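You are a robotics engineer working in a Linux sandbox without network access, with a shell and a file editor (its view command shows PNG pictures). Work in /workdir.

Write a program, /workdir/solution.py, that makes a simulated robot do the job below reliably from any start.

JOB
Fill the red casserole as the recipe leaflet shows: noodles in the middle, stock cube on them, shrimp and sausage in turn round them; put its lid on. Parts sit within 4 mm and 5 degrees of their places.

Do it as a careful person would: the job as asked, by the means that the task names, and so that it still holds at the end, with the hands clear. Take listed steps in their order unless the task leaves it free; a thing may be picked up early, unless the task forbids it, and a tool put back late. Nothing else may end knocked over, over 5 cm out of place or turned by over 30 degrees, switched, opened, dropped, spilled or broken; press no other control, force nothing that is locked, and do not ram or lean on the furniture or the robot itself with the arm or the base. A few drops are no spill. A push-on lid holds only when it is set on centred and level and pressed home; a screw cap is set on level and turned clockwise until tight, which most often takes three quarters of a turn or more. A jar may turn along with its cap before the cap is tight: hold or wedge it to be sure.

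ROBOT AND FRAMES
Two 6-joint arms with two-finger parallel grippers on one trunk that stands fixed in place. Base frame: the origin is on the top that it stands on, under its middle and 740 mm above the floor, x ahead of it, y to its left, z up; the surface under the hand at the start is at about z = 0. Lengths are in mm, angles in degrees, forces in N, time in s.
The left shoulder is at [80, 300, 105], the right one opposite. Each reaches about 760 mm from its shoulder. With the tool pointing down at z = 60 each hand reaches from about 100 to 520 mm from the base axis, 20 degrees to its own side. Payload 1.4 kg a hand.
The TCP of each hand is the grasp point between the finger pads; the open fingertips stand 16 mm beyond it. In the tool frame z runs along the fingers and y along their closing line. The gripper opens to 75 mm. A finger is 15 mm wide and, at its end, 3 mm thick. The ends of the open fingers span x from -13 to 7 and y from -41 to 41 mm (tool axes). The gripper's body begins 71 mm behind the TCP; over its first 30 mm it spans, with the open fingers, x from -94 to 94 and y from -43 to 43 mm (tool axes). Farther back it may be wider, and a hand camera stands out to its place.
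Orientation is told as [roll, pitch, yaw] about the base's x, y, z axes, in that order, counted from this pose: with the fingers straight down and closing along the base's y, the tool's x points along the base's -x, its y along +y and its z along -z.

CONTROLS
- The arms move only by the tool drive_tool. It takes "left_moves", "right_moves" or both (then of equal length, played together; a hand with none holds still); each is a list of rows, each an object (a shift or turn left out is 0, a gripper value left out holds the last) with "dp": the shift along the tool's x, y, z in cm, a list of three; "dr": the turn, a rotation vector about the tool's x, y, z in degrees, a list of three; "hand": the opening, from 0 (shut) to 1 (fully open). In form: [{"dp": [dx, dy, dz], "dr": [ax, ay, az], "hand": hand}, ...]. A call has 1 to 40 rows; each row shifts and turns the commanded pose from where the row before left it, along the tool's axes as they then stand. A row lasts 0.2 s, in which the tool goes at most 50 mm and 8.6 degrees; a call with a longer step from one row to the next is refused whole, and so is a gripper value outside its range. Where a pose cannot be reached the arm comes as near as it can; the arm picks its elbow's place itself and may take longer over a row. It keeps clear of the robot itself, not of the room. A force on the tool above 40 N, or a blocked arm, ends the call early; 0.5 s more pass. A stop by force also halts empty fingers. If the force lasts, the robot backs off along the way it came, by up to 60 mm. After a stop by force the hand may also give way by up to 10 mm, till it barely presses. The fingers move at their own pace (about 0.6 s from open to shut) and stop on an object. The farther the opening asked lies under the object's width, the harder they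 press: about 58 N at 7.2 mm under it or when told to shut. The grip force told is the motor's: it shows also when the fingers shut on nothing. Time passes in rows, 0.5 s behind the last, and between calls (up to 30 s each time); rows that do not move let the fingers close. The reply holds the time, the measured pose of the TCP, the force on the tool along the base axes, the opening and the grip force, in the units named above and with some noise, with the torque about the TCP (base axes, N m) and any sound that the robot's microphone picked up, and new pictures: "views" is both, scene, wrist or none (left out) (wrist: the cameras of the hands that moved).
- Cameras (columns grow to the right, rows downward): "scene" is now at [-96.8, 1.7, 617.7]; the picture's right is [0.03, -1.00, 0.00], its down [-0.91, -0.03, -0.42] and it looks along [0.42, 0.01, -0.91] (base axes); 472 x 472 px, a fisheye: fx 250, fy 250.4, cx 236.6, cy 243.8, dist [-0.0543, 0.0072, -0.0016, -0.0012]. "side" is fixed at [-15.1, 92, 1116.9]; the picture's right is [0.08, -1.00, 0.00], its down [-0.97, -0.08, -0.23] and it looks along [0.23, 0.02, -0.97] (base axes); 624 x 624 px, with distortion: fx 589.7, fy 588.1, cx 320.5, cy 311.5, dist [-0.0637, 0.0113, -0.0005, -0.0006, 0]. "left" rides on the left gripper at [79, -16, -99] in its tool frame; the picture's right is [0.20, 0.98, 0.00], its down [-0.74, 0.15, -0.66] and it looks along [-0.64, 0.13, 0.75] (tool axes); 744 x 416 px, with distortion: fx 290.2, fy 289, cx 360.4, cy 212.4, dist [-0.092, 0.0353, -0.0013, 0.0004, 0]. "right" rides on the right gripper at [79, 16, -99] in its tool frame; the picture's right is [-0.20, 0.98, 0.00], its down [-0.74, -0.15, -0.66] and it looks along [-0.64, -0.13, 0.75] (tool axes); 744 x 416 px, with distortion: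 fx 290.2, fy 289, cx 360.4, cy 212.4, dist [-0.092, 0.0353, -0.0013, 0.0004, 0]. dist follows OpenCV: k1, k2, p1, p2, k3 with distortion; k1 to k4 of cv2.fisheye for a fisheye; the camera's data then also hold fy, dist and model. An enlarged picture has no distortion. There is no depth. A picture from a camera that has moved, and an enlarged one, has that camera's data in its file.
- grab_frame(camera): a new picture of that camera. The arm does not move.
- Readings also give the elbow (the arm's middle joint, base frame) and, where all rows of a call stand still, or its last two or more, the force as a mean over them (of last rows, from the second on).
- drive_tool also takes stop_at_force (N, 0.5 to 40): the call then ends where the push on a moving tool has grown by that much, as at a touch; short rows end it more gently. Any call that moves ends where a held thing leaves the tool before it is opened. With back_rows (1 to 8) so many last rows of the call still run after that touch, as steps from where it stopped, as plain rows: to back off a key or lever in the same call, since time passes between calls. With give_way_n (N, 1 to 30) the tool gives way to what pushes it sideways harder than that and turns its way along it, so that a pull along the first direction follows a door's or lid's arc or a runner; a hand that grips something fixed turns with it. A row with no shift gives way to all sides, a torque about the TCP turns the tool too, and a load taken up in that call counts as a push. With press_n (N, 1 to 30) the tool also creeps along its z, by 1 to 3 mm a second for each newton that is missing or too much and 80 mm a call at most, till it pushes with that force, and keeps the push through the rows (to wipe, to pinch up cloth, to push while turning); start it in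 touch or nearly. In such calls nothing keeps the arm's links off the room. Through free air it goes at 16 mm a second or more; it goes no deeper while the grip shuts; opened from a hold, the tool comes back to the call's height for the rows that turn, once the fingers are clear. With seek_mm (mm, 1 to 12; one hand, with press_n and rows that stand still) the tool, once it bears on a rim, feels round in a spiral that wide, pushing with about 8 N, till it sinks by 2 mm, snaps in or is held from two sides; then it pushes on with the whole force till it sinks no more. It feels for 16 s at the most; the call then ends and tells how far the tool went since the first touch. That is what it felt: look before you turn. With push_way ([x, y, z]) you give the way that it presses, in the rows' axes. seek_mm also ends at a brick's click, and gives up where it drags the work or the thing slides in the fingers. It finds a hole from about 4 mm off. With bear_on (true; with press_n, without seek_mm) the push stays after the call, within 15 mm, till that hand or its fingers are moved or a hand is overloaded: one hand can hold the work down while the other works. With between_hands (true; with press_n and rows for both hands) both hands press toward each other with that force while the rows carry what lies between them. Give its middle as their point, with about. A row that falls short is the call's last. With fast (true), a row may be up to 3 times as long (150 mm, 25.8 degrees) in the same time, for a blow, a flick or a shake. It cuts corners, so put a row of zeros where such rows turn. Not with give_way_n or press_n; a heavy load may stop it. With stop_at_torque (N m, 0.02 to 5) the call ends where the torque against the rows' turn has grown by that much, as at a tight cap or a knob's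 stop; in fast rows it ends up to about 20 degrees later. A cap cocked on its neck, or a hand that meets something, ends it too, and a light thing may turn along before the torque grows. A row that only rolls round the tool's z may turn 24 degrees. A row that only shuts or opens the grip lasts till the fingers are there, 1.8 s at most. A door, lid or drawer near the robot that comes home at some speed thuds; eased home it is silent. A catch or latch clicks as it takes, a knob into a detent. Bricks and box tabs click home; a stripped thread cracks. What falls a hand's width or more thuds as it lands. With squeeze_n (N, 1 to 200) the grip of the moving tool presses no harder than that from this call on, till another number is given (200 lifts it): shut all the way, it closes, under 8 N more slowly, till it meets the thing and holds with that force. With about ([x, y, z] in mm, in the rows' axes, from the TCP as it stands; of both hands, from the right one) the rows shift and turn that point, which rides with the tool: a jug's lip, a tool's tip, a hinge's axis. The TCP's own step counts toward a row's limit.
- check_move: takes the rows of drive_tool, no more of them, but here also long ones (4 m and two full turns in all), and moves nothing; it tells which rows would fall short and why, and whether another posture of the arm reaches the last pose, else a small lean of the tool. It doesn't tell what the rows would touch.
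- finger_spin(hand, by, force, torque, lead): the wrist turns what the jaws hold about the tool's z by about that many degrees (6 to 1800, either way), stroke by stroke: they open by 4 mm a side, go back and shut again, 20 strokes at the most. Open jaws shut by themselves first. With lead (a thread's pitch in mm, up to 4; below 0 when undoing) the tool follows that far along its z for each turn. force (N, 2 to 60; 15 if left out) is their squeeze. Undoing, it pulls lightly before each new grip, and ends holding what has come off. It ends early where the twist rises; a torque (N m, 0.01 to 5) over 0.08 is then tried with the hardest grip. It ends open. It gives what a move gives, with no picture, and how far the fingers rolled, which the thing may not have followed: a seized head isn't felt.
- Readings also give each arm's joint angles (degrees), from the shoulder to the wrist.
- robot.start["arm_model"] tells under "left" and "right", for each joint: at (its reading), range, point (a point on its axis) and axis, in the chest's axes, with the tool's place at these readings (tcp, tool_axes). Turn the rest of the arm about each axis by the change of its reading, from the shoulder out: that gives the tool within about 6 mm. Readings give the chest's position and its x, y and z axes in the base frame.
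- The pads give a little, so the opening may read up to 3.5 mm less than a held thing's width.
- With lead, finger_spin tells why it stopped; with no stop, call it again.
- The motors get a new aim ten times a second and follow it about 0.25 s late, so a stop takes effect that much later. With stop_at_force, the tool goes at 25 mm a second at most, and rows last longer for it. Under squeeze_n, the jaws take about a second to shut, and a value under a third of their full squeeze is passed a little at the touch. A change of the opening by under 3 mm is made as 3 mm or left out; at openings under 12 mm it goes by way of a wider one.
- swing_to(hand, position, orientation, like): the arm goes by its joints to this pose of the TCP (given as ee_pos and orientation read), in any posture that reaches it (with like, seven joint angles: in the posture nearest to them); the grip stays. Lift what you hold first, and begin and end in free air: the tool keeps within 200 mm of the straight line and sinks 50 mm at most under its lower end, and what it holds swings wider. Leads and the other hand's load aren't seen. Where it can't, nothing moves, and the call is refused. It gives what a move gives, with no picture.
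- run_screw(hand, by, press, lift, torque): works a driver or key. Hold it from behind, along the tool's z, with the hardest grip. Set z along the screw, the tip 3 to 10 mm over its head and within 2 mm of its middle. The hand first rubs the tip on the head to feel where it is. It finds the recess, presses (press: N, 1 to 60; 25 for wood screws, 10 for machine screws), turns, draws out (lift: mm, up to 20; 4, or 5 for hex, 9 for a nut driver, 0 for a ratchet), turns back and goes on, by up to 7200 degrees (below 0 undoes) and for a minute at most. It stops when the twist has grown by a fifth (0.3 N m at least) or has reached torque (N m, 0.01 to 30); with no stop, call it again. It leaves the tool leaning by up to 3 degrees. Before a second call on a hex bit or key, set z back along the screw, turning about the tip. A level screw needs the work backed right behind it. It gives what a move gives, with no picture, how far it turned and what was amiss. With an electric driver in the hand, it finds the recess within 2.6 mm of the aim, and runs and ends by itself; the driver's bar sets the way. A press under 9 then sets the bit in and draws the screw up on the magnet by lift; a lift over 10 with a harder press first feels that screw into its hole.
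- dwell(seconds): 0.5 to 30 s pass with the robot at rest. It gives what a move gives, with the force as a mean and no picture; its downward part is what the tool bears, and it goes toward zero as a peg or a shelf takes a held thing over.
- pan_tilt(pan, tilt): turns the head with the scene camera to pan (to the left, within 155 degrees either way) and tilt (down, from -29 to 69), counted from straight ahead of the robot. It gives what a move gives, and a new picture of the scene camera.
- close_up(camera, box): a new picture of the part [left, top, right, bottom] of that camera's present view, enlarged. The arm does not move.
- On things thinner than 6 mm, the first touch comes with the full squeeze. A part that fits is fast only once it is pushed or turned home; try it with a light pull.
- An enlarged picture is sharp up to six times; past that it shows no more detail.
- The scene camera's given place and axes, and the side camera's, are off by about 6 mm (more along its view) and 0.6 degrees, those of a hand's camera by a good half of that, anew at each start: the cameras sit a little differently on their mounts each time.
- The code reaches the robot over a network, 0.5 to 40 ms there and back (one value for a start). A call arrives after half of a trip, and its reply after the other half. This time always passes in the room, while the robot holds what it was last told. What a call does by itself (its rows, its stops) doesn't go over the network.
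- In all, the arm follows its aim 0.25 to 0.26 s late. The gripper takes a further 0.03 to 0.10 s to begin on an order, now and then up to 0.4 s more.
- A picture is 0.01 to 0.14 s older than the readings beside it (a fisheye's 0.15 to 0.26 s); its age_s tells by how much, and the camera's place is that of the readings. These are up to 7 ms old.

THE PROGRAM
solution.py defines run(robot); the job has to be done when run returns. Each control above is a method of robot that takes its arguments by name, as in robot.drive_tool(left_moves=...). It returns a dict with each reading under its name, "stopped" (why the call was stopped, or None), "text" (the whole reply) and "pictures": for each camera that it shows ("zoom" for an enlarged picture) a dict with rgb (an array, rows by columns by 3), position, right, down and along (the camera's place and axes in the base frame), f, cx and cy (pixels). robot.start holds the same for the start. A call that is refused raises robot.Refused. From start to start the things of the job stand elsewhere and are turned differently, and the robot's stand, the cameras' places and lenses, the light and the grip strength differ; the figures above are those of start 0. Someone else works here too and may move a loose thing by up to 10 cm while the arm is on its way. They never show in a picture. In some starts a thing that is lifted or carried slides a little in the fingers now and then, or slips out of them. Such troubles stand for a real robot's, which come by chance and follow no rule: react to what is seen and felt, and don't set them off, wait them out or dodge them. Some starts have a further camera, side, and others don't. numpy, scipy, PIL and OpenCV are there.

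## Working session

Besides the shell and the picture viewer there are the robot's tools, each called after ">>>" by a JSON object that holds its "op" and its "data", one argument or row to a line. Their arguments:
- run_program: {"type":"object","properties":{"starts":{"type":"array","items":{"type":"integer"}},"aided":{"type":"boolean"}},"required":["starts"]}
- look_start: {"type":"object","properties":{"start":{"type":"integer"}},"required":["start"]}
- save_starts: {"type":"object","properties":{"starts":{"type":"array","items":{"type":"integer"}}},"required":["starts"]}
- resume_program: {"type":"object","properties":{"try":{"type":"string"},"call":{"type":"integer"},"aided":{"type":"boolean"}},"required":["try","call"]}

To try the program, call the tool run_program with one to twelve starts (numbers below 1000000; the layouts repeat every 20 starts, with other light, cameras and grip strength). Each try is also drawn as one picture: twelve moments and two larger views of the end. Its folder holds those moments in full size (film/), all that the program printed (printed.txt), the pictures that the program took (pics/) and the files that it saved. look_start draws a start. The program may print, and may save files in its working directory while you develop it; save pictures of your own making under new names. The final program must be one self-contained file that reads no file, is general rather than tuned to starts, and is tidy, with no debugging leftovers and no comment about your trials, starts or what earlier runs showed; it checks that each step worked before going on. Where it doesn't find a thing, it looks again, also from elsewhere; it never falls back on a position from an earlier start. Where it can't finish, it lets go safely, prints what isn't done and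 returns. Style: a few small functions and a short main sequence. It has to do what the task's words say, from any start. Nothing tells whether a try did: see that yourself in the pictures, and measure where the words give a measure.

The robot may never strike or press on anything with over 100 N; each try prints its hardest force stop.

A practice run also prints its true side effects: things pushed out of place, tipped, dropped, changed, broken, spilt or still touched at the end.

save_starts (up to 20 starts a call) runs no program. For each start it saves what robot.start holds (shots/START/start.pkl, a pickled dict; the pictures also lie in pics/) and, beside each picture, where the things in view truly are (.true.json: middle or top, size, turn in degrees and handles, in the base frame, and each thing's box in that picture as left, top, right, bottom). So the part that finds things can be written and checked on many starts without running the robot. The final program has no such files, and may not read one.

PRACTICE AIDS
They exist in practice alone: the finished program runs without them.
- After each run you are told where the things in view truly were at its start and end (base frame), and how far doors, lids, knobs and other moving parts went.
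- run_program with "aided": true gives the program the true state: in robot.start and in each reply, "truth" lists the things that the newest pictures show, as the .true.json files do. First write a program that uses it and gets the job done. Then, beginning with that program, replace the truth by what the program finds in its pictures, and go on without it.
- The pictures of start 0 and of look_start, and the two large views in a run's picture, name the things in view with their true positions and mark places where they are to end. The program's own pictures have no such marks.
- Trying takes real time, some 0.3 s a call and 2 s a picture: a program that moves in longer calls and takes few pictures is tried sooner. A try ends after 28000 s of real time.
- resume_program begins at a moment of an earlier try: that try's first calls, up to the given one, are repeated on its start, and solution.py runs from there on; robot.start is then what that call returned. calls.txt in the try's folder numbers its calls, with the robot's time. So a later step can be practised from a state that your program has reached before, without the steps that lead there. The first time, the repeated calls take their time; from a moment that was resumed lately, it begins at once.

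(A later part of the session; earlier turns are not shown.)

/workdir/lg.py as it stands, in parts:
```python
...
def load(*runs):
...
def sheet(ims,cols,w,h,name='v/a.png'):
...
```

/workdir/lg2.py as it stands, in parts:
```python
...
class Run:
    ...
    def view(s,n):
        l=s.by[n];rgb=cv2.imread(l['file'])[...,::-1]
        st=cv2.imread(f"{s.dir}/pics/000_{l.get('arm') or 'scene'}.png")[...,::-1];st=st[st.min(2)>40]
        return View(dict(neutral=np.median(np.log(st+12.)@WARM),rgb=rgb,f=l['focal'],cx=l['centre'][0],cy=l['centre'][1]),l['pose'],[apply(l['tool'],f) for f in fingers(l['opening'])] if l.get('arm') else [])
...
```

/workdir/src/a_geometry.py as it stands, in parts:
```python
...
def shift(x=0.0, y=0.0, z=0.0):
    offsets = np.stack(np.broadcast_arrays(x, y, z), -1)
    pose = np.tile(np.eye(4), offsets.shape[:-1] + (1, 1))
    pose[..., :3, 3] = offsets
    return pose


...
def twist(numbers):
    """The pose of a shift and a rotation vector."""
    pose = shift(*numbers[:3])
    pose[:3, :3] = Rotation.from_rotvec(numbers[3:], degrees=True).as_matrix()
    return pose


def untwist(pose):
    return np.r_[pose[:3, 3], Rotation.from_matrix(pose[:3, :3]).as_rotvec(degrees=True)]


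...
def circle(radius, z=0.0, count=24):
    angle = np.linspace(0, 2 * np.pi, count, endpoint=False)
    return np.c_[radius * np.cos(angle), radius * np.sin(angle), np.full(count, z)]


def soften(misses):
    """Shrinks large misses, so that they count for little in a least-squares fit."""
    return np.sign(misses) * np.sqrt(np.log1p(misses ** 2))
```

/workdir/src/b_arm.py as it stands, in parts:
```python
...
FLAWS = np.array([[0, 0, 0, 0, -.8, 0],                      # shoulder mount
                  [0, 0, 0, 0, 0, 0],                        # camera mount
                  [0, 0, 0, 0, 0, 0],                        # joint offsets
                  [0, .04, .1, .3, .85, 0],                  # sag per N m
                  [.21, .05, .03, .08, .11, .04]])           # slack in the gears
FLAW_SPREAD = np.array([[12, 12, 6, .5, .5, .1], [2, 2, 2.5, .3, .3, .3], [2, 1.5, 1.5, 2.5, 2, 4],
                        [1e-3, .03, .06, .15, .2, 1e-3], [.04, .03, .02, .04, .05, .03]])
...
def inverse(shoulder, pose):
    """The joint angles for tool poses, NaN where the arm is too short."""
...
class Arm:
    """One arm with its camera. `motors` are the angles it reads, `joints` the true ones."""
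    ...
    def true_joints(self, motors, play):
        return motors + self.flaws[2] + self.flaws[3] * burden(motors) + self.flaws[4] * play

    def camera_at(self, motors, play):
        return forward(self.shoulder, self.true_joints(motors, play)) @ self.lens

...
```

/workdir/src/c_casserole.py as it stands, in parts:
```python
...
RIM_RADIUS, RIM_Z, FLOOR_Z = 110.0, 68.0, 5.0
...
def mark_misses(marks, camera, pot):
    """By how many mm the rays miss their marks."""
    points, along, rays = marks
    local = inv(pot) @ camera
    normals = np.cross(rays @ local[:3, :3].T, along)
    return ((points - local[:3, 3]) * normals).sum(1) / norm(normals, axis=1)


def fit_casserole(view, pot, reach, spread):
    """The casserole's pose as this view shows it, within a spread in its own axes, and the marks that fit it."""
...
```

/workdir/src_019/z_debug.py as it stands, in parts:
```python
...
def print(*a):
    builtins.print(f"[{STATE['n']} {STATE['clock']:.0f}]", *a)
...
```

```bash
cd /workdir; cat > s.sh <<'E'
#!/bin/bash
# short log of a run: s.sh RUN [from to]
f=runs/$1/dbg.txt; [ -f $f ] || f=runs/$1/printed.txt
awk -v a=${2:-0} -v b=${3:-99999} '{n=substr($1,2)+0; if(n>=a&&n<=b) print}' $f | sed -E 's/^\[([0-9]+) [0-9]+\]/\1/; s/ +/ /g; s/\[ /[/g; s/ \]/]/g; s/noodle block/noodle/; s/stock cube/cube/; s/-0\. /0 /g; s/-0\.\]/0]/g; s/\. / /g; s/\.\]/]/g' | cut -c1-${W:-170}
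E
chmod +x s.sh; ./s.sh 021_start19 0 560
```

```text
26 cal left 10 [0.2 0.5] [[11.7, 0.7, -14.7, -0.1, -0.9, 0.0], [2.2, 1.0, 0.8, 0.4, -0.0, -0.1], [0.1, 1.1, -8.2, 8.8, -1.1, -2.1]]
49 cal right 10 [0.1 0.4] [[-10.3, -6.0, 0.2, -0.3, -1.2, 0.0], [1.5, -2.8, 0.2, -0.3, 0.2, 0.1], [0.4, 0.6, 0.1, -0.9, -0.7, 5.1]]
56 
57 move noodle [275 -54 21] left 5 -> [260 127 17] 0.0
59 size noodle [1.8 0.5 -0.4] 0.85
66 hover noodle False [-0.6 0.6 -0.1 0 0 0.1] tilt 0.0 q 0.54 cost 5 tool 12.0
71 grip 43.2 of 46.0 left [1.9 -2 1.4 0.6 0.6 0]
74 held [-1.1 5.2 -2.1 -2.9 -0.6 -0.8] 0.77 43.2
74 ring [0.8 0.9 0.6 0 -0.1 0] 53
82 down [0.4 0.4 1.4 -0.2 0.1 0] error [0 0 0]
88 ring [-0.2 -1.8 2.4 0 0 0.2] 103
94 no1.21
95 move noodle [260 132 17] left 5 -> [260 127 17] 0.0
97 size noodle [5.1 -1.2 -0.2] 0.91
102 hover noodle False [1.6 0.2 0.2 -1.5 -13.8 -0.1] tilt 14.0 q 0.52 cost 4 tool 12.0
110 hover noodle False [-1 0 -0.1 1.5 13.8 0.4] tilt 0.0 q 0.5 cost 6 tool 17.0
117 hover noodle False [-0.1 0 -0.7 0 0 0] tilt 0.0 q 0.61 cost 4 tool 12.0
121 grip 43.2 of 46.0 left [0.5 -0.5 0.5 -0.2 0.6 0.4]
124 held [-1.1 4.2 -1.3 -0.9 -0.7 -1.4] 0.87 43.2
124 ring [0.9 0.5 -1.2 0 -0.1 0] 50
131 down [0.2 -0.6 -0.8 -0.6 0.5 0] error [5.4 -1.7 0.7]
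137 ring [0.1 -0.9 3.4 0.1 0 0.1] 104
143 no1.11
144 move noodle [260 131 17] left 5 -> [260 127 17] 0.0
146 size noodle [4.6 -1.2 -0.2] 0.9
153 hover noodle False [0.6 0.4 -0.2 -4.5 10 0.7] tilt 11.0 q 0.56 cost 4 tool 12.0
159 hover noodle False [0.2 0.1 -1.6 4.4 -10 -0.6] tilt 0.0 q 0.39 cost 6 tool 18.0
159 Looking again: the noodle is not where it was
168 ring [-0.1 -0.6 2.6 0.1 0 0.2] 105
170 no1.09
171 move noodle [261 131 16] right 11 -> [260 127 17] 0.0
173 size noodle [1.3 0.5 -0.2] 0.9
180 hover noodle False [0.1 0.2 -1 0 0 0.3] tilt 0.0 q 0.78 cost 9 tool 12.0
189 grip 43.2 of 46.0 left [0.2 -1.4 0.2 0.7 -0.4 -0.1]
192 held [1.3 2.1 -2.4 0.2 0.5 1] 0.9 43.2
192 ring [-0.1 -0.2 0.3 0 0 0] 52
200 down [-1.1 0.1 -1.6 0 -0.3 0.3] error [0 0 0]
206 ring [0.3 0.8 0.4 -0.1 0.1 -0.1] 90
212 no0.77
213 move noodle [259 130 17] left 4 -> [260 127 17] 0.0
215 size noodle [4.3 -1.8 -0.3] 0.89
221 hover noodle False [1.1 0.3 0.4 -1.3 -11.4 0.1] tilt 11.0 q 0.59 cost 4 tool 12.0
228 hover noodle False [-1 0 -1.5 1.3 11.4 -0.1] tilt 0.0 q 0.67 cost 5 tool 16.0
235 hover noodle False [0 0 0.4 0 0 0.3] tilt 0.0 q 0.69 cost 4 tool 12.0
240 grip 43.3 of 46.0 left [-1.7 -1.2 -0.3 -0.3 -0.2 -0.1]
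243 held [-1.2 4.6 -0.8 -0.4 -0.3 -0.9] 0.87 43.2
243 ring [0.8 0.4 -1.2 0 -0.1 0] 52
246 down [0.8 0.3 -0.2 0.1 -0.1 0] error [4.6 -2.2 0.8]
252 ring [-0.3 -1.8 2 0 -0.1 0.2] 98
258 no0.37
259 move noodle [552 -140 12] right 47 -> [285 -66 21] 0.0
261 size noodle [3.9 -2.1 -0.1] 0.83
267 hover noodle False [0.3 1.1 -1.3 0 0 0.3] tilt 0.0 q 0.79 cost 47 tool 20.0
275 grip 43.3 of 46.0 left [-0.5 -0.5 0.6 -0.1 0.1 0.3]
278 held [2.2 2.2 -1.1 0.6 -0.8 0.6] 0.88 43.1
281 down [0 -0.3 -1.4 -0.9 -0.1 -0.1] error [0 0 0]
289 no0.37
290 move noodle [284 -68 21] left 25 -> [260 183 17] 0.0
292 size noodle [2.1 1.2 -0.3] 0.83
298 hover noodle False [-3.3 1.2 4.1 -5.8 15.4 1] tilt 16.0 q 0.21 cost 26 tool 0.0
298 Looking again: the noodle is not where it was
307 ring [0.2 -0.3 2.6 0.1 0 0.1] 98
309 no0.39
310 move noodle [286 -67 21] left 37 -> [260 183 17] 0.0
312 size noodle [0.1 -0.3 -0.3] 0.85
318 hover noodle False [1.7 0.2 -0.5 -1.8 -13.8 0.2] tilt 14.0 q 0.6 cost 37 tool 12.0
325 hover noodle False [-2.2 -0.2 -2.5 1.8 13.8 0] tilt 0.0 q 0.27 cost 58 tool 17.0
325 Looking again: the noodle is not where it was
334 ring [0.1 -0.3 2.7 0.1 0 0.2] 103
336 no0.37
337 move noodle [288 -68 20] right 69 -> [285 -66 21] 0.0
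340 size noodle [-3.4 0.3 -0.1] 0.93
345 hover noodle False [0 0.2 -0.6 0 0 0] tilt 0.0 q 0.8 cost 46 tool 0.0
349 grip 43.1 of 46.0 left [1.7 -0.8 1.3 0.3 0.8 0]
352 held [1.4 1.8 -2.3 -1.2 0.5 2.3] 0.85 43.2
360 down [0.1 0.5 -1.6 -0.1 0.5 -0.1] error [0 0 0]
368 no0.37
369 move noodle [287 -67 21] left 25 -> [260 183 17] 0.0
371 size noodle [1.4 1.2 -0.4] 0.83
376 hover noodle False [0.6 0.5 -1.1 0 0 0] tilt 0.0 q 0.55 cost 25 tool 12.0
383 grip 43.2 of 46.0 left [0.2 -0.4 -0.4 0 0 0]
386 held [-0.9 5.7 -1.8 -1.4 -0.1 -1.1] 0.86 43.1
386 SLID
386 ring [0.4 0.9 0.9 0 -0.1 1.8] 52
389 down [0.6 0.1 0 -0.1 0 -0.1] error [0 0 0]
395 ring [-0.1 -1.8 1.5 0 0 0.2] 106
402 no0.36 no3.44
402 push left [-23 0] 11.6 8.0
422 ring [-0.2 -1.9 1.5 0 0 0.2] 103
429 no0.49 no1.79
429 push right [0 -45] 7.2 7.0
450 ring [1 0.1 0.1 -0.1 0.1 -0.1] 92
457 no0.68 no0.31
458 move shrimp [201 -102 17] right 17 -> [184 123 12] 0.0
460 size shrimp [-4.2 -1 0.1] 0.88
466 hover shrimp False [0 0.3 -1.1 0 0 -1.8] tilt 0.0 q 0.85 cost 16 tool 0.0
471 grip 38.4 of 41.1 left [0.3 0.1 1.2 0 1.4 0]
474 held [-1.1 -2.5 -0.8 0.3 -1.3 1] 0.88 38.4
474 ring [-0.1 -0.8 -0.1 -0.2 -0.1 -0.1] 82
479 down [-0.2 0.7 0.7 0 -0.1 0.2] error [0 0 0]
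485 ring [0.3 0.9 0.4 -0.1 0.1 0] 93
493 no0.44 no0.28 sh0.75
494 move shrimp [187 122 12] left 16 -> [184 123 12] 0.0
496 size shrimp [4.6 -3.2 -0.1] 0.8
502 hover shrimp False [-0.2 -0.1 -2.7 0 0 -1.4] tilt 0.0 q 0.58 cost 21 tool 0.0
512 grip 39.3 of 41.1 left [0.8 -2.6 -2.8 0.4 0.5 -0.1]
515 held [1 0.1 0.3 -1.1 -0.9 -2] 0.89 38.9
515 ring [2.6 1.2 0.8 -0.1 -0.2 0.2] 79
525 down [-0.3 -0.6 -0.1 -0.7 0.4 0] error [4.7 -3.4 -0.2]
531 ring [0.1 -1.6 2.3 0 0 0.1] 106
539 no1.27 no0.29 sh1.02
539 push left [0 45] 4.5 7.0
554 ring [-0.4 -0.5 3.2 0.1 0.1 0.2] 107
```

```bash
cd /workdir && for s in 0 1 2 3 5 8 14 19; do echo $s; ./s.sh 021_start$s | grep ' cal '; done; cat t24.py; cat t25.py
```

```text
0
26 cal left 10 [0.1 0.4] [[-14.6, 10.6, 2.9, -0.0, -1.3, 0.0], [0.8, -0.4, 2.9, 0.1, 0.2, 0.1], [0.0, 0.6, 0.2, -2.7, 1.0, -2.2]]
49 cal right 10 [0.1 0.3] [[-5.9, 9.8, -3.1, -0.1, -0.8, 0.0], [-2.4, -0.2, 2.3, 0.0, 0.1, 0.3], [0.8, 0.0, -0.5, 0.2, 2.7, 0.1]]
1
26 cal left 7 [0.5 4.2] [[-44.7, -11.4, -18.3, -0.0, -3.8, 0.0], [12.9, -3.0, -33.9, -1.0, -0.0, -2.4], [8.5, 22.6, 30.4, -0.6, 3.3, 14.7]]
54 cal left 10 [0.1 0.4] [[-7.0, -3.9, -0.5, 0.0, -1.1, 0.0], [-0.4, -1.3, 0.4, -0.3, -0.1, -0.0], [0.2, 0.8, -0.8, 0.1, 1.3, 3.9]]
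77 cal right 10 [0.1 0.4] [[-20.0, -6.1, -1.5, -0.2, -0.7, -0.0], [-1.3, 1.2, 0.1, 0.2, 0.1, 0.3], [-0.4, -0.1, -0.7, -2.5, -0.8, 2.3]]
2
26 cal left 10 [0.1 0.4] [[22.8, 8.9, -4.9, 0.2, -0.6, 0.0], [-0.4, 4.5, 2.1, -0.4, 0.1, 0.1], [1.0, 0.2, -1.1, 3.2, 2.9, -3.9]]
49 cal right 9 [0.1 0.4] [[22.0, 5.1, -3.7, -0.4, -0.5, 0.0], [-1.3, -0.7, 1.7, -0.1, 0.1, 0.3], [0.1, -0.0, -0.2, 2.5, 0.6, -0.6]]
3
26 cal left 10 [0.2 0.5] [[-13.9, 3.9, -1.1, -0.2, -1.1, 0.0], [2.9, -1.9, -7.7, -0.1, 0.3, 0.1], [0.5, 0.5, -1.0, -1.9, 1.8, -1.3]]
49 cal right 8 [0.1 0.4] [[-10.0, 1.6, -2.7, -0.5, -0.7, -0.0], [2.4, 0.8, -0.4, 0.1, -0.0, -0.1], [-0.2, -0.1, -0.6, -1.4, -0.8, 2.1]]
5
26 cal left 10 [0.2 0.5] [[-11.6, 2.1, -1.4, 0.1, -0.7, 0.0], [0.0, -1.4, 3.7, 0.2, 0.4, 0.2], [0.4, 0.3, -1.2, -2.7, 2.2, 1.5]]
49 cal right 9 [0.2 0.6] [[-6.5, 1.1, -1.5, -0.5, -1.3, -0.0], [-1.1, 0.8, -8.0, 0.3, -0.0, 0.0], [-1.0, 0.2, -0.2, -1.2, -1.6, 1.0]]
8
26 cal left 10 [0.1 0.3] [[11.0, 10.4, 0.2, 0.1, -0.8, 0.0], [-2.0, 2.4, -3.2, 0.1, -0.0, 0.1], [0.4, 0.2, -0.1, 1.7, 1.8, -0.3]]
49 cal right 8 [0.1 1.8] [[-0.8, 8.1, -0.4, 0.3, -0.8, 0.0], [1.2, -0.0, -7.6, 0.0, 0.1, 0.0], [0.2, 0.7, -0.6, -0.4, 0.6, -1.9]]
72 cal right 10 [0.1 0.3] [[-0.1, 9.5, -3.3, 0.1, -0.8, 0.0], [1.0, 0.8, -7.7, 0.1, 0.1, 0.0], [0.2, 0.1, -0.6, -0.1, 0.6, -1.9]]
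14
26 cal left 10 [0.1 0.4] [[-3.5, -2.1, -0.5, 0.1, -0.8, 0.0], [-1.7, -1.4, -6.0, -0.1, -0.2, -0.1], [0.3, 0.2, -0.5, -0.3, -0.5, 0.8]]
49 cal right 10 [0.1 0.3] [[-2.0, 0.0, 0.4, -0.1, -0.5, 0.0], [-0.9, -1.7, -7.5, -0.5, 0.0, 0.1], [0.4, -0.2, -0.0, -1.7, -0.8, -4.4]]
19
26 cal left 10 [0.2 0.5] [[11.7, 0.7, -14.7, -0.1, -0.9, 0.0], [2.2, 1.0, 0.8, 0.4, -0.0, -0.1], [0.1, 1.1, -8.2, 8.8, -1.1, -2.1]]
49 cal right 10 [0.1 0.4] [[-10.3, -6.0, 0.2, -0.3, -1.2, 0.0], [1.5, -2.8, 0.2, -0.3, 0.2, 0.1], [0.4, 0.6, 0.1, -0.9, -0.7, 5.1]]
# placement error budget
from lg2 import *
for name in sys.argv[1:]:
    R=Run(name);C,N=pickle.load(open(R.dir+'/calls.pkl','rb'));C={c[0]:c for c in C}
    print(name)
    for e in N:
        if e['tag']!='down': continue
        pot=R.pot0
        if norm((e['goal']-pot)[:2,3])>110: continue
        def tr(n):
            T=[t for t in (C[n][3] or []) if t['name'] in KN and KN[t['name']].name==e['kind']]
            Ps=[(R.Tr@shift(*t['centre'])@turn('z',t['yaw'])@shift(z=23*(e['kind']=='lid')),t['tilt']) for t in T]
            return min(Ps,key=lambda p:norm((p[0]-e['goal'])[:3,3])) if Ps else None
        k=KK.get(e['kind'],KNOB)
        def rel(P):
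            P=nearest_alike(k,P,e['goal']);return np.r_[(inv(e['tool'][:3,:3]@np.eye(3))@(P-e['goal'])[:3,3])*0+(P-e['goal'])[:3,3],0 if k.turns>4 else heading(inv(e['goal'])@P)]
        bel=inv(e['error'])@e['tool']@e['hold']
        n=e['n'];a=tr(n);nxt=min(l['n'] for l in R.log if l['n']>n);b=tr(nxt)
        y=e['tool'][:2,1];x=e['tool'][:2,0]/norm(e['tool'][:2,0])
        d=(b[0]-bel)[:2,3] if b else np.zeros(2)
        print(f"{n:4d} {e['kind'][:6]:6s} {e['arm'][0]} tilt{slant(e['tool']@DOWN):3.0f} believed",rel(bel),'true held',rel(a[0]) if a else None,a and a[1],'after',rel(b[0]) if b else None,'after-believed tool xy',np.array([d@x,d@y]))
# placement error with other hold estimators
from lg2 import *
rows=[]
for name in sys.argv[1:]:
    R=Run(name);C,N=pickle.load(open(R.dir+'/calls.pkl','rb'));C={c[0]:c for c in C}
    for e in N:
        if e['tag']!='down' or norm((e['goal']-R.pot0)[:2,3])>110: continue
        n=e['n'];k=KK.get(e['kind'],KNOB);nxt=min(l['n'] for l in R.log if l['n']>n)
        T=[R.Tr@shift(*t['centre'])@turn('z',t['yaw'])@shift(z=23*(k is KNOB)) for t in C[n][3] if t['name'] in KN and KN[t['name']] is k]
        T=nearest_alike(k,min(T,key=lambda p:norm((p-e['goal'])[:3,3])),e['goal'])
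        l=[l for l in R.log if l['n']<n and 'check_load' in l['by']][-1];h0=l['load'][1];v=R.view(l['n'])
        y=e['tool'][:3,1]*[1,1,0];y/=norm(y);x=np.cross(y,[0,0,-1])
        def err(h,error=e['error']):
            B=inv(error)@e['tool']@h;d=(T-B)[:3,3];return np.r_[d@x,d@y,d[2],0 if k.turns>4 else (heading(T)-heading(B)+180)%360-180]
        p,q=fit_thing([v],k,l['tool']@h0,[1.5,1.5,.3,.3,.3,3],5)
        out=[err(e['hold']),err(h0),err(inv(l['tool'])@p),err(h0,np.eye(4))]
        rows.append((k.name,slant(e['tool']@DOWN),out))
        print(f"{name[-1]} {n:4d} {k.name[:4]} {e['arm'][0]} {slant(e['tool']@DOWN):3.0f}",*[' '.join(f'{a:4.1f}' for a in o)+' |' for o in out])
for kn in KK:
  for lo,hi in((0,25),(25,60)):
    A=np.array([r[2] for r in rows if r[0]==kn and lo<=r[1]<hi])
    if len(A): print(kn,lo,len(A),np.sqrt((A**2).mean(0)).round(1).tolist())
```

```bash
cd /workdir && ./s.sh 021_start19 555 720 | grep -v ' ring '; echo; ./s.sh 021_start3 50 330 | grep -v ' ring '
```

```text
562 no0.39 sh1.00 no2.37
563 move noodle [251 129 17] left 1403 -> [261 118 17] 0.0
565 size noodle [4.7 -1.6 -0.2] 0.66
572 hover noodle False [0.6 0.2 -1.9 -0.1 0 0.1] tilt 0.0 q 0.44 cost 731 tool 20.0
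579 hover noodle False [0.3 0.3 6.8 -9.9 3.4 0.8] tilt 11.0 q 0.53 cost 618 tool 0.0
585 hover noodle False [1.3 0.7 -6.2 8.8 -14.1 -2.5] tilt 11.0 q 0.55 cost 467 tool 24.0
593 hover noodle False [0.1 0.6 8.1 -9.2 8.3 0.2] tilt 10.0 q 0.68 cost 624 tool 11.0
593 Looking again: the fingers have no room beside the noodle
606 no0.43 sh0.98 no2.44
607 move noodle [251 130 23] left 1219 -> [285 -66 21] 0.0
609 size noodle [4.3 -3.6 -6.2] 0.66
616 hover noodle False [0.5 -0.1 -3 0 0 -0.5] tilt 0.0 q 0.39 cost 758 tool 34.0
616 Looking again: the noodle is not where it was
629 no0.42 sh1.01 no2.30
629 Looking again: the noodle is out of reach
639 no0.42 sh1.01 no2.43
639 Looking again: the noodle is out of reach
649 no0.41 sh0.99 no2.37
649 Looking again: the noodle is out of reach
659 no0.42 sh0.99 no2.38
660 move noodle [251 128 16] right 1445 -> [261 118 17] 0.0
662 size noodle [1.3 -0.3 -0.2] 0.63
670 hover noodle False [0.3 0.3 -0.1 -0.1 0 0.1] tilt 0.0 q 0.61 cost 1297 tool 20.0
677 hover noodle False [0 -0.1 -0.4 0 0 0.1] tilt 0.0 q 0.81 cost 1174 tool 28.0
683 hover noodle False [0 0 0.2 0 0 0] tilt 0.0 q 0.79 cost 1184 tool 28.0
689 hover noodle False [-0.2 0 -0.5 0 0 -0.1] tilt 0.0 q 0.82 cost 1199 tool 28.0
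689 Looking again: the fingers have no room beside the noodle
701 no0.47 sh1.01 no2.38
702 move noodle [251 128 15] right 1314 -> [261 118 17] 0.0
705 size noodle [1.5 0 -0.1] 0.68
713 hover noodle False [0.3 0.2 0.7 -0.1 0 0.3] tilt 0.0 q 0.73 cost 1283 tool 20.0
720 hover noodle False [-0.1 0 -1.1 0 0 -0.2] tilt 0.0 q 0.69 cost 1145 tool 12.0

56 
57 move noodle [302 -156 21] right 5 -> [247 16 17] 0.0
59 size noodle [1.1 -0.6 -0.3] 0.89
64 hover noodle False [-0.1 0.5 -0.4 0 0 -0.1] tilt 0.0 q 0.7 cost 5 tool 12.0
68 grip 43.8 of 46.0 left [-0.2 0 1.1 -0.5 0.2 -0.1]
71 held [1.6 3.9 -1.1 -1.9 -0.2 1.5] 0.88 43.8
76 down [0.6 -0.2 -0.4 -0.3 -0.4 0] error [0 0 0]
88 no0.64
89 move noodle [248 14 17] left 4 -> [247 16 17] 0.0
91 size noodle [0 0 -0.4] 0.84
97 hover noodle False [0.7 0.2 -2 0 0 0.1] tilt 0.0 q 0.64 cost 4 tool 12.0
102 grip 43.5 of 46.0 left [0.3 -0.3 0.7 -0.2 0.1 -0.1]
105 held [-0.1 4.2 -2.4 -0.7 -2 -0.5] 0.87 43.5
109 down [0.4 -0.2 -1 -0.5 0.3 -0.3] error [0.2 -0.7 0.7]
121 no0.21
122 move noodle [381 -141 21] right 18 -> [247 73 17] 0.0
124 size noodle [1.5 -2.7 -0.3] 0.88
129 hover noodle False [0 0.5 -1.2 0 0 0] tilt 0.0 q 0.67 cost 14 tool 0.0
133 grip 43.8 of 46.0 left [-0.7 -0.4 0.6 -0.3 0 0.1]
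136 held [1.9 3.5 -0.1 -2.7 0.7 0.2] 0.65 43.8
141 down [0.2 -0.2 -0.4 -0.1 -0.4 0.1] error [0 0 0]
154 no0.27 no1.95
154 push left [-23 0] 7.7 7.0
177 no0.17 no0.37
178 move shrimp [223 -130 17] right 20 -> [274 -36 12] 0.0
180 size shrimp [-1.4 0.4 0.2] 0.86
186 hover shrimp False [0.6 0.2 -0.5 0 0 -1.3] tilt 0.0 q 0.81 cost 26 tool 0.0
192 grip 38.9 of 41.1 left [0 0.2 1 0.5 0.9 0]
195 held [-1.5 -1.7 -1.6 -0.7 -0.3 0.7] 0.83 38.9
199 down [-0.7 0.1 1.1 0.7 0.3 0] error [0 0 0]
213 no0.17 no0.44 sh0.44
215 move shrimp [120 -128 12] right 44 -> [219 116 12] 0.0
217 size shrimp [-1.8 0.9 -0.1] 0.71
224 hover shrimp False [0.2 0.3 1.2 21.9 -1.5 -4.4] tilt 22.0 q 0.7 cost 44 tool 41.0
232 hover shrimp False [-0.2 0.1 0.5 2.2 -4.1 3] tilt 25.0 q 0.71 cost 39 tool 34.0
239 grip 38.6 of 42.7 left [-1 0.7 0.5 0.4 -0.4 -0.2]
242 held [1.1 -1.7 0.8 4 -1.7 1.6] 0.87 38.6
246 down [-0.2 0.8 0.3 -0.3 0.7 0] error [0 0 0]
254 no0.17 no0.44 sh0.44
255 move shrimp [343 -185 17] right 20 -> [219 116 12] 0.0
258 size shrimp [1.8 -1 0.1] 0.86
263 hover shrimp False [0.3 0 0.6 0 0 0.4] tilt 0.0 q 0.77 cost 20 tool 41.0
267 grip 34.2 of 41.1 left [-0.7 2.3 -1.7 -0.8 0 1]
268 STOP stopped in row 4 (right hand): the held thing left the tool; the commanded pose is now the measured one [] [5 -2 107.6 62.3 -40.7 -70.5] [5.3 3.4 124.5 41.1 -39.
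268 Looking again: the right arm was stopped: stopped in row 4 (right hand): the held thing left the tool; the commanded pose is now the measured one
285 no0.14 no0.38 sh0.21
286 move shrimp [344 -183 17] right 20 -> [219 116 12] 0.0
289 size shrimp [2.2 -0.9 0.1] 0.88
298 hover shrimp False [0.3 0 -0.3 0 0 0.1] tilt 0.0 q 0.76 cost 19 tool 41.0
304 grip 38.1 of 41.1 left [-0.9 -1.1 0.5 0 0 0]
305 STOP stopped in row 4 (right hand): the held thing left the tool; the commanded pose is now the measured one [] [6.4 -4.9 110.5 57.3 -38.4 -64.3] [6.7 -0.5 125.2 38.4
305 Looking again: the right arm was stopped: stopped in row 4 (right hand): the held thing left the tool; the commanded pose is now the measured one
328 no0.15 no0.40 sh0.23
329 move shrimp [126 -196 17] right 40 -> [285 -155 16] 0.0
```

```bash
cd /workdir && cat lg.py; cat > t36.py <<'E'
# timeline of true changes in a run:  t36.py RUN [from to]
from lg2 import *
name=sys.argv[1];a,b=(map(int,sys.argv[2:4]) if len(sys.argv)>2 else (0,99999))
C,N=pickle.load(open(f'runs/{name}/calls.pkl','rb'))
print(C[100][3][:2])
E
python t36.py 021_start3
```

```text
import pickle,sys,time,glob
for f in('a_geometry','b_arm','c_casserole','d_things','e_sight','f_plan','g_scene','h_moves','i_main'): exec(compile(open(f'/workdir/src/{f}.py').read(),f'src/{f}.py','exec'))
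np.set_printoptions(precision=1,suppress=True,linewidth=170)
KN={'boiled shrimp':SHRIMP,'smoked sausage chunk':SAUSAGE,'half noodle block':NOODLES,'stock cube':CUBE}
KK={k.name:k for k in KN.values()}
def load(*runs):
    out=[]
    for r in runs:
        for i,l in enumerate(pickle.load(open(f'/workdir/runs/{r}/log.pkl','rb'))['log']):
            l['id']=f"{r[:3]}.{r.split('start')[1]}:{i}";d=l['v']
            l['view']=View(dict(rgb=d['rgb'],f=d['focal'],cx=d['centre'][0],cy=d['centre'][1]),d['pose'],[apply(l['tool'],f) for f in fingers(l['opening'])] if l.get('tool') is not None else [])
            if l.get('kind'):
                T=[t for t in l['truth'] if t['name'] in KN and KN[t['name']].name==l['kind']]
                if T:
                    t=min(T,key=lambda t:norm(t['centre']-l['at']));l['P']=shift(*t['centre'])@turn('z',t['yaw']);l['tilt']=t['tilt']
            out.append(l)
    return out
def sheet(ims,cols,w,h,name='v/a.png'):
    rows=[]
    for r in range(0,len(ims),cols):
        row=[]
        for n,im in ims[r:r+cols]:
            im=np.nan_to_num(im).clip(0,255).astype(np.uint8)
            if im.ndim==2: im=np.dstack([im]*3)
            k=min(w/im.shape[1],h/im.shape[0]);t=np.zeros((h,w,3),np.uint8);m=cv2.resize(im,None,fx=k,fy=k,interpolation=cv2.INTER_AREA)[:h,:w];t[:m.shape[0],:m.shape[1]]=m
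            cv2.putText(t,n,(3,12),0,.42,(0,0,255),1);row.append(t)
        while len(row)<cols: row.append(np.zeros((h,w,3),np.uint8))
        rows.append(np.hstack(row))
    cv2.imwrite(name,np.vstack(rows)[...,::-1])
def draw(v,kind,P,pad=None,im=None,marks=True):
    if im is None: im=(v.rgb*np.where(v.clear,1,.6)[...,None]).astype(np.uint8)
    p,a,o=outline(kind,inv(P)@v.pose);px=v.pixels(apply(P,p))
    for x in px: cv2.circle(im,tuple(np.round(x*8).astype(int)),8,(0,0,255),-1,cv2.LINE_AA,3)
    if marks:
        m,n=sight_outline(v,tone(v,kind),kind,P,2.5)
        for x in m[2][:,:2]*v.focal+v.centre: cv2.circle(im,tuple(np.round(x*8).astype(int)),7,(0,255,0),-1,cv2.LINE_AA,3)
    if pad:
        lo=np.clip(px.min(0)-pad,0,None).astype(int);hi=(px.max(0)+pad).astype(int);im=im[lo[1]:hi[1],lo[0]:hi[0]]
    return im
[{'name': 'red casserole', 'centre': [249.0, 39.0, 34.0], 'size': [225.0, 303.0, 68.0], 'yaw': -90.0, 'tilt': 0, 'foot_top_z': [0.0, 68.0]}, {'name': 'boiled shrimp', 'centre': [120.0, -128.0, 14.0], 'size': [41.0, 33.0, 15.0], 'yaw': -79.0, 'tilt': 31, 'foot_top_z': [-3.0, 31.0]}]
```

```bash
cd /workdir && cat > t37.py <<'E'
# per-view free pot fits for calibration views
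from lg2 import *
def calviews(R,arm):
    L=[l for l in R.log if 'calibrate' in l['by'] and l.get('arm')==arm][-10:]
    return L
if __name__=='__main__':
    R=Run(sys.argv[1]);arm=sys.argv[2]
    L=calviews(R,arm);ims=[]
    fl=[l for l in R.log if l.get('arm')==arm and 'calibrate' not in l['by']][0]['flaws'];print(fl.round(2))
    a=Arm.__new__(Arm);a.origin=shift(60,300*(1 if arm=='left' else -1),105);a.flaws=fl;a.mount=L[0]['mount']
    prev=None
    for l in L:
        v=R.view(l['n']);play=-np.sign(l['motors']-prev) if prev is not None else np.zeros(6);prev=l['motors']
        v.pose=a.camera_at(l['motors'],play)
        pot,m=fit_casserole(v,l['pot'],10,[20,20,20,5,5,5])
        print(l['n'],l['motors'].round(),untwist(inv(l['pot'])@pot).round(1),m.shape[1],np.abs(mark_misses(m,v.pose,pot)).mean().round(2))
        im=v.rgb.astype(np.uint8).copy()
        for x in m[2][:,:2]*v.focal+v.centre: cv2.circle(im,tuple(np.round(x).astype(int)),2,(0,255,0),-1)
        ims.append((str(l['n']),im))
    sheet(ims,3,520,290)
E
python t37.py 021_start19 left
```

```text
[[ 11.7   0.7 -14.7  -0.1  -0.9   0. ]
 [  2.2   1.    0.8   0.4  -0.   -0.1]
 [  0.1   1.1  -8.2   8.8  -1.1  -2.1]
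 [  0.    0.    1.   -0.2   1.4  -0. ]
 [  0.2   0.1   0.2   0.1   0.1   0. ]]
8 [-51. -31. 120.  66. -11. -79.] [-0.5  0.2 -0.3  0.2  0.1 -0.3] 67 0.05
10 [-27.  -0. 103.  74.  14. -68.] [ 0.3 -0.2  0.1 -0.2 -0.3  0.4] 100 0.06
12 [-45.   2. 102.  78.  -5. -54.] [ 0.3 -0.8  0.1 -0.4 -0.1  0.3] 72 0.09
14 [-76.   0.  95.  72. -20. -35.] [-0.   1.1 -0.6  0.1  0.3 -0. ] 57 0.09
16 [-35. -29. 121.  62.  11. -29.] [-0.4  0.7  0.   0.1  0.1 -0. ] 69 0.08
18 [-62. -16. 110.  77. -12. -24.] [-0.3 -0.1 -0.9 -0.2  0.3  0.3] 71 0.06
20 [-19. -38. 128.  58.   5.  36.] [-0.5 -0.4  0.2 -0.   0.1 -0.3] 93 0.1
22 [ -5. -22. 118.  67.   9.  52.] [ 0.3  0.1 -0.1 -0.1 -0.1 -0.3] 97 0.11
24 [-37. -18. 116.  79.   3.  70.] [-1.  -0.2  0.4  0.   0.5 -0. ] 84 0.07
26 [-16.   0.  98.  77.  17.  93.] [-0.3  0.2  0.2  0.   0.2 -0.1] 82 0.11
```

View /workdir/v/a.png

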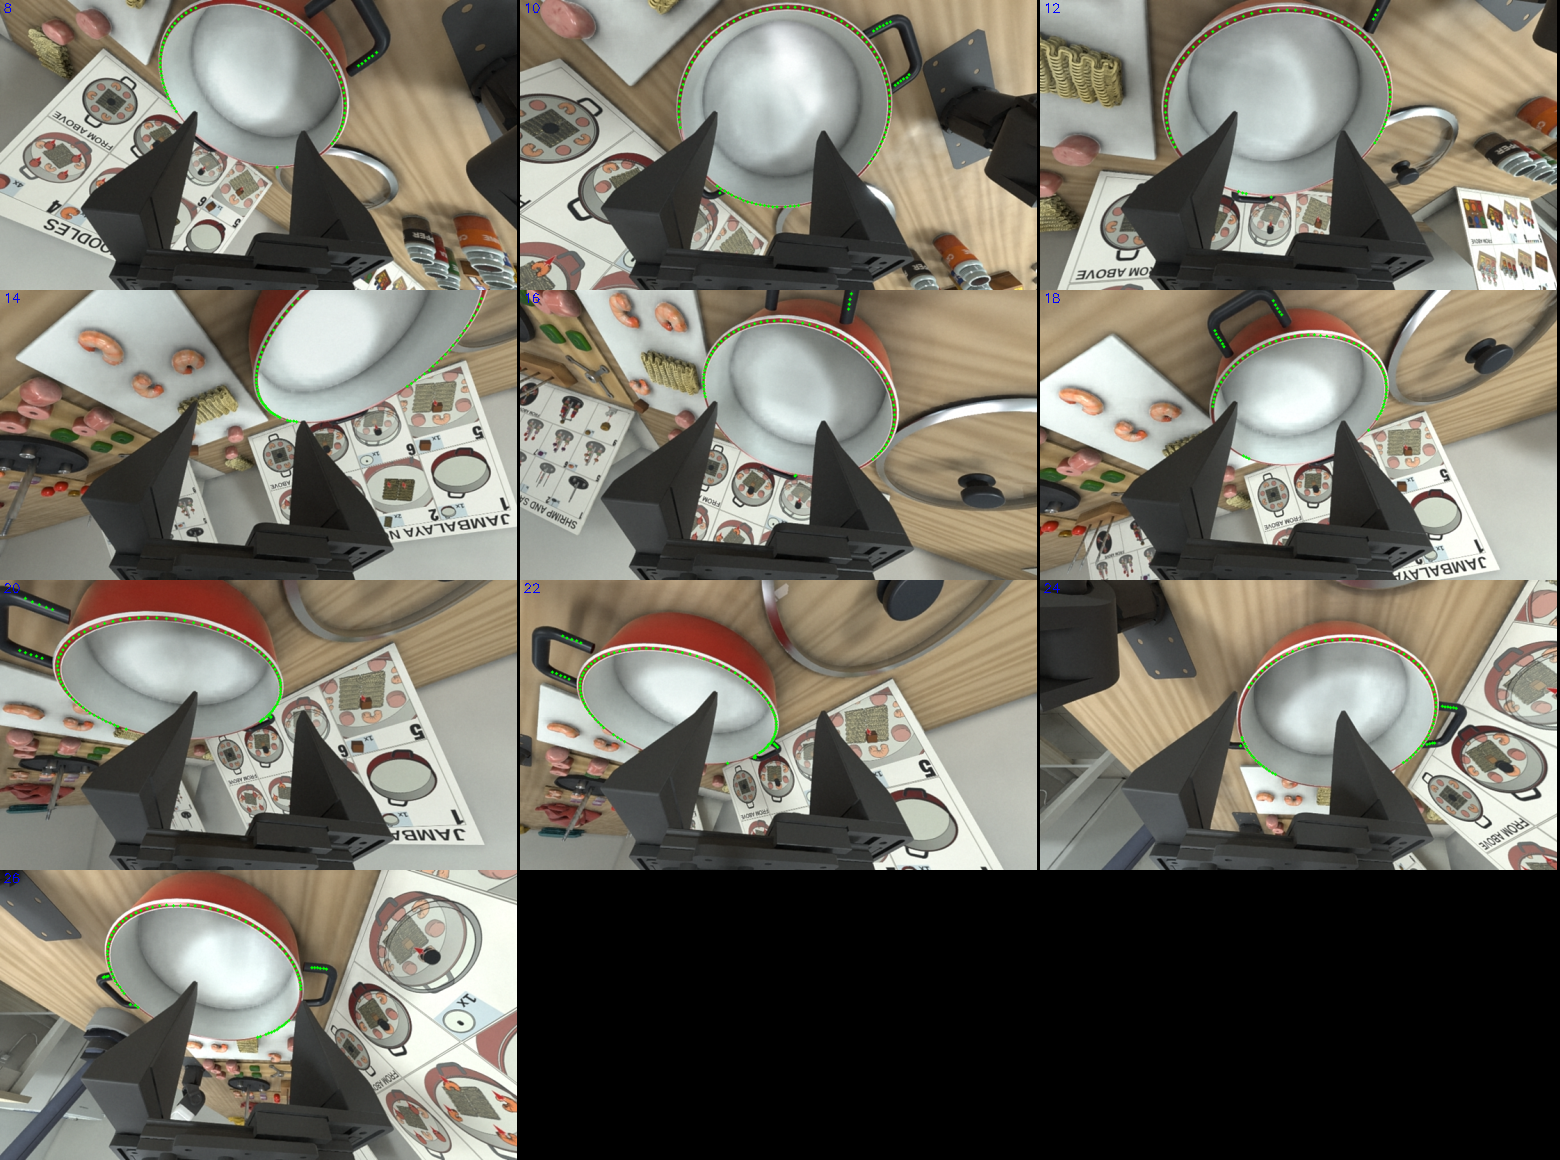

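```bash
cd /workdir && cat > t38.py <<'E'
# collect marks for all full hand views (calibration and later), for offline calibration studies
from lg2 import *
def mk(l,flaws=None):
    a=Arm.__new__(Arm);a.name=l['arm'];a.side=1 if a.name=='left' else -1;a.origin=shift(60,300*a.side,105);a.flaws=(l['flaws'] if flaws is None else flaws).copy();a.mount=l['mount'];return a
def play_of(l):
    a=mk(l);j=inverse(a.shoulder,l['tool']);return np.clip((j-a.true_joints(l['motors'],0))/np.where(np.abs(a.flaws[4])>1e-3,a.flaws[4],1),-1,1)
if __name__=='__main__':
  out={}
  for name in sys.argv[2:]:
    R=Run(name)
    for arm in('left','right'):
        L=[l for l in R.log if l.get('arm')==arm];cal=[l for l in L if 'calibrate' in l['by']][-10:]
        later=[l for l in L if l['n']>cal[-1]['n'] and ('set_down' in l['by'][-2:] or ('inspect' in l['by'] and 'look_down' in l['by'])) and norm((l['pot']-cal[-1]['pot'])[:3,3])<.01]
        fl=[l for l in L if l['n']>cal[-1]['n']];fl=fl[0]['flaws'] if fl else FLAWS
        rows=[]
        for l in cal+later[:24]:
            v=R.view(l['n']);p=play_of(l);v.pose=mk(l,fl).camera_at(l['motors'],p)
            pot,m=fit_casserole(v,l['pot'],10,[10,10,10,2,2,3])
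            if m.shape[1]>=40: rows.append(dict(n=l['n'],cal=l['n']<=cal[-1]['n'],kind='cal' if l['n']<=cal[-1]['n'] else 'down' if 'set_down' in l['by'][-2:] else 'insp',motors=l['motors'],play=p,marks=m,pot=l['pot'],load=l['load'] and l['load'][0][0]))
        out[name,arm]=dict(rows=rows,mount=L[0]['mount'],flaws=fl);print(name,arm,len(rows),flush=True)
  pickle.dump(out,open(sys.argv[1],'wb'))
E
time python t38.py cal21.pkl 021_start{0,1,2,3,5,8,14,19}
```

```text
021_start0 left 16
021_start0 right 33
021_start1 left 21
021_start1 right 34
021_start2 left 33
021_start2 right 11
021_start3 left 34
021_start3 right 26
021_start5 left 32
021_start5 right 15
021_start8 left 10
021_start8 right 33
021_start14 left 29
021_start14 right 22
021_start19 left 34
021_start19 right 16
real	0m52.788s
user	1m33.519s
sys	0m1.140s
```

```bash
cd /workdir && cat > t39.py <<'E'
# offline calibration variants
from t38 import *
D=pickle.load(open('cal21.pkl','rb'))
def arm_of(key,d):
    return mk(dict(arm=key[1],flaws=FLAWS,mount=d['mount']))
def fit(a,rows,spread=FLAW_SPREAD,w=1,base=FLAWS):
    def misses(x):
        a.flaws=base+x.reshape(FLAWS.shape)*spread
        return np.concatenate([w*soften(mark_misses(r['marks'],a.camera_at(r['motors'],r['play']),r['pot'])) for r in rows]+[x])
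    x=least_squares(misses,np.zeros(FLAWS.size)).x;misses(x);return x
def ringerr(a,r,spread=(5,5,5,.5,.5,1.5)):
    cam=a.camera_at(r['motors'],r['play'])
    return least_squares(lambda x:np.r_[soften(mark_misses(r['marks'],cam,r['pot']@shift(z=RIM_Z)@twist(x)@shift(z=-RIM_Z))/.3)/2,x/spread],np.zeros(6)).x
def rms(a,rows): return np.sqrt(np.mean([np.mean(np.minimum(mark_misses(r['marks'],a.camera_at(r['motors'],r['play']),r['pot'])**2,25)) for r in rows])) if rows else 0
if __name__=='__main__':
  np.set_printoptions(precision=2)
  for key,d in D.items():
    a=arm_of(key,d);cal=[r for r in d['rows'] if r['cal']];rest=[r for r in d['rows'] if not r['cal']]
    a.flaws=d['flaws'];s=f"{key[0][9:]:>2} {key[1][0]} old {rms(a,cal):.2f} {rms(a,rest):.2f}"
    for w in(1,.5,.25):
        x=fit(a,cal,w=w);s+=f" | w{w} {rms(a,cal):.2f} {rms(a,rest):.2f} x2 {x@x:.0f} cz {a.flaws[1,2]:.1f}"
    x=fit(a,d['rows'],w=.5);s+=f" | all {rms(a,cal):.2f} {rms(a,rest):.2f} x2 {x@x:.0f} cz {a.flaws[1,2]:.1f}"
    print(s,flush=True)
E
time python t39.py
```

```text
 0 l old 0.25 0.47 | w1 0.26 0.46 x2 9 cz 2.7 | w0.5 0.27 0.42 x2 7 cz 2.3 | w0.25 0.30 0.36 x2 6 cz 1.9 | all 0.30 0.31 x2 6 cz 1.9
 0 r old 0.23 0.72 | w1 0.23 0.71 x2 10 cz 2.3 | w0.5 0.25 0.72 x2 8 cz 2.5 | w0.25 0.31 0.77 x2 6 cz 2.5 | all 0.32 0.23 x2 12 cz 3.3
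 1 l old 0.22 0.49 | w1 0.23 0.54 x2 7 cz 0.6 | w0.5 0.24 0.61 x2 5 cz 0.5 | w0.25 0.28 0.71 x2 3 cz 0.4 | all 0.29 0.30 x2 6 cz 0.4
 1 r old 0.22 0.65 | w1 0.23 0.59 x2 12 cz 0.3 | w0.5 0.26 0.50 x2 9 cz 0.4 | w0.25 0.32 0.46 x2 6 cz 0.1 | all 0.38 0.29 x2 9 cz -0.2
 2 l old 0.28 0.44 | w1 0.30 0.41 x2 22 cz 2.7 | w0.5 0.32 0.40 x2 18 cz 2.9 | w0.25 0.38 0.44 x2 15 cz 3.2 | all 0.35 0.27 x2 20 cz 2.4
 2 r old 0.28 1.31 | w1 0.29 1.09 x2 14 cz 2.0 | w0.5 0.32 1.05 x2 9 cz 2.4 | w0.25 0.41 1.23 x2 6 cz 2.4 | all 0.33 0.44 x2 12 cz 2.4
 3 l old 0.28 0.73 | w1 0.30 0.57 x2 26 cz -7.6 | w0.5 0.33 0.53 x2 20 cz -7.1 | w0.25 0.43 0.66 x2 15 cz -6.4 | all 0.37 0.34 x2 24 cz -7.3
 3 r old 0.22 0.44 | w1 0.23 0.43 x2 8 cz -0.6 | w0.5 0.25 0.39 x2 6 cz -0.5 | w0.25 0.31 0.38 x2 4 cz -0.3 | all 0.29 0.31 x2 6 cz -0.4
 5 l old 0.34 0.92 | w1 0.37 0.63 x2 15 cz 3.6 | w0.5 0.39 0.61 x2 11 cz 3.3 | w0.25 0.45 0.62 x2 7 cz 2.5 | all 0.43 0.30 x2 19 cz 3.4
 5 r old 0.38 0.52 | w1 0.36 0.47 x2 20 cz -7.3 | w0.5 0.39 0.42 x2 15 cz -6.8 | w0.25 0.58 0.36 x2 9 cz -5.6 | all 0.45 0.25 x2 14 cz -6.2
 8 l old 0.21 0.00 | w1 0.21 0.00 x2 15 cz -3.4 | w0.5 0.24 0.00 x2 12 cz -3.4 | w0.25 0.32 0.00 x2 8 cz -3.1 | all 0.24 0.00 x2 12 cz -3.4
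 8 r old 0.19 0.38 | w1 0.19 0.40 x2 13 cz -7.3 | w0.5 0.21 0.49 x2 11 cz -6.8 | w0.25 0.29 0.73 x2 8 cz -6.0 | all 0.24 0.17 x2 12 cz -6.9
14 l old 0.23 0.38 | w1 0.23 0.37 x2 10 cz -5.8 | w0.5 0.25 0.38 x2 8 cz -5.5 | w0.25 0.29 0.41 x2 7 cz -5.0 | all 0.30 0.30 x2 9 cz -5.7
14 r old 0.23 0.61 | w1 0.24 0.61 x2 18 cz -6.8 | w0.5 0.27 0.59 x2 14 cz -6.5 | w0.25 0.38 0.66 x2 9 cz -5.7 | all 0.38 0.42 x2 13 cz -7.1
19 l old 0.30 1.18 | w1 0.39 0.97 x2 26 cz -0.0 | w0.5 0.45 0.75 x2 13 cz -0.5 | w0.25 0.56 0.74 x2 8 cz -0.7 | all 0.58 0.34 x2 15 cz -1.0
19 r old 0.27 0.51 | w1 0.28 0.52 x2 14 cz 0.3 | w0.5 0.30 0.54 x2 11 cz 0.3 | w0.25 0.37 0.58 x2 7 cz 0.2 | all 0.33 0.36 x2 11 cz 0.8
real	0m53.535s
user	1m30.470s
sys	0m0.154s
```

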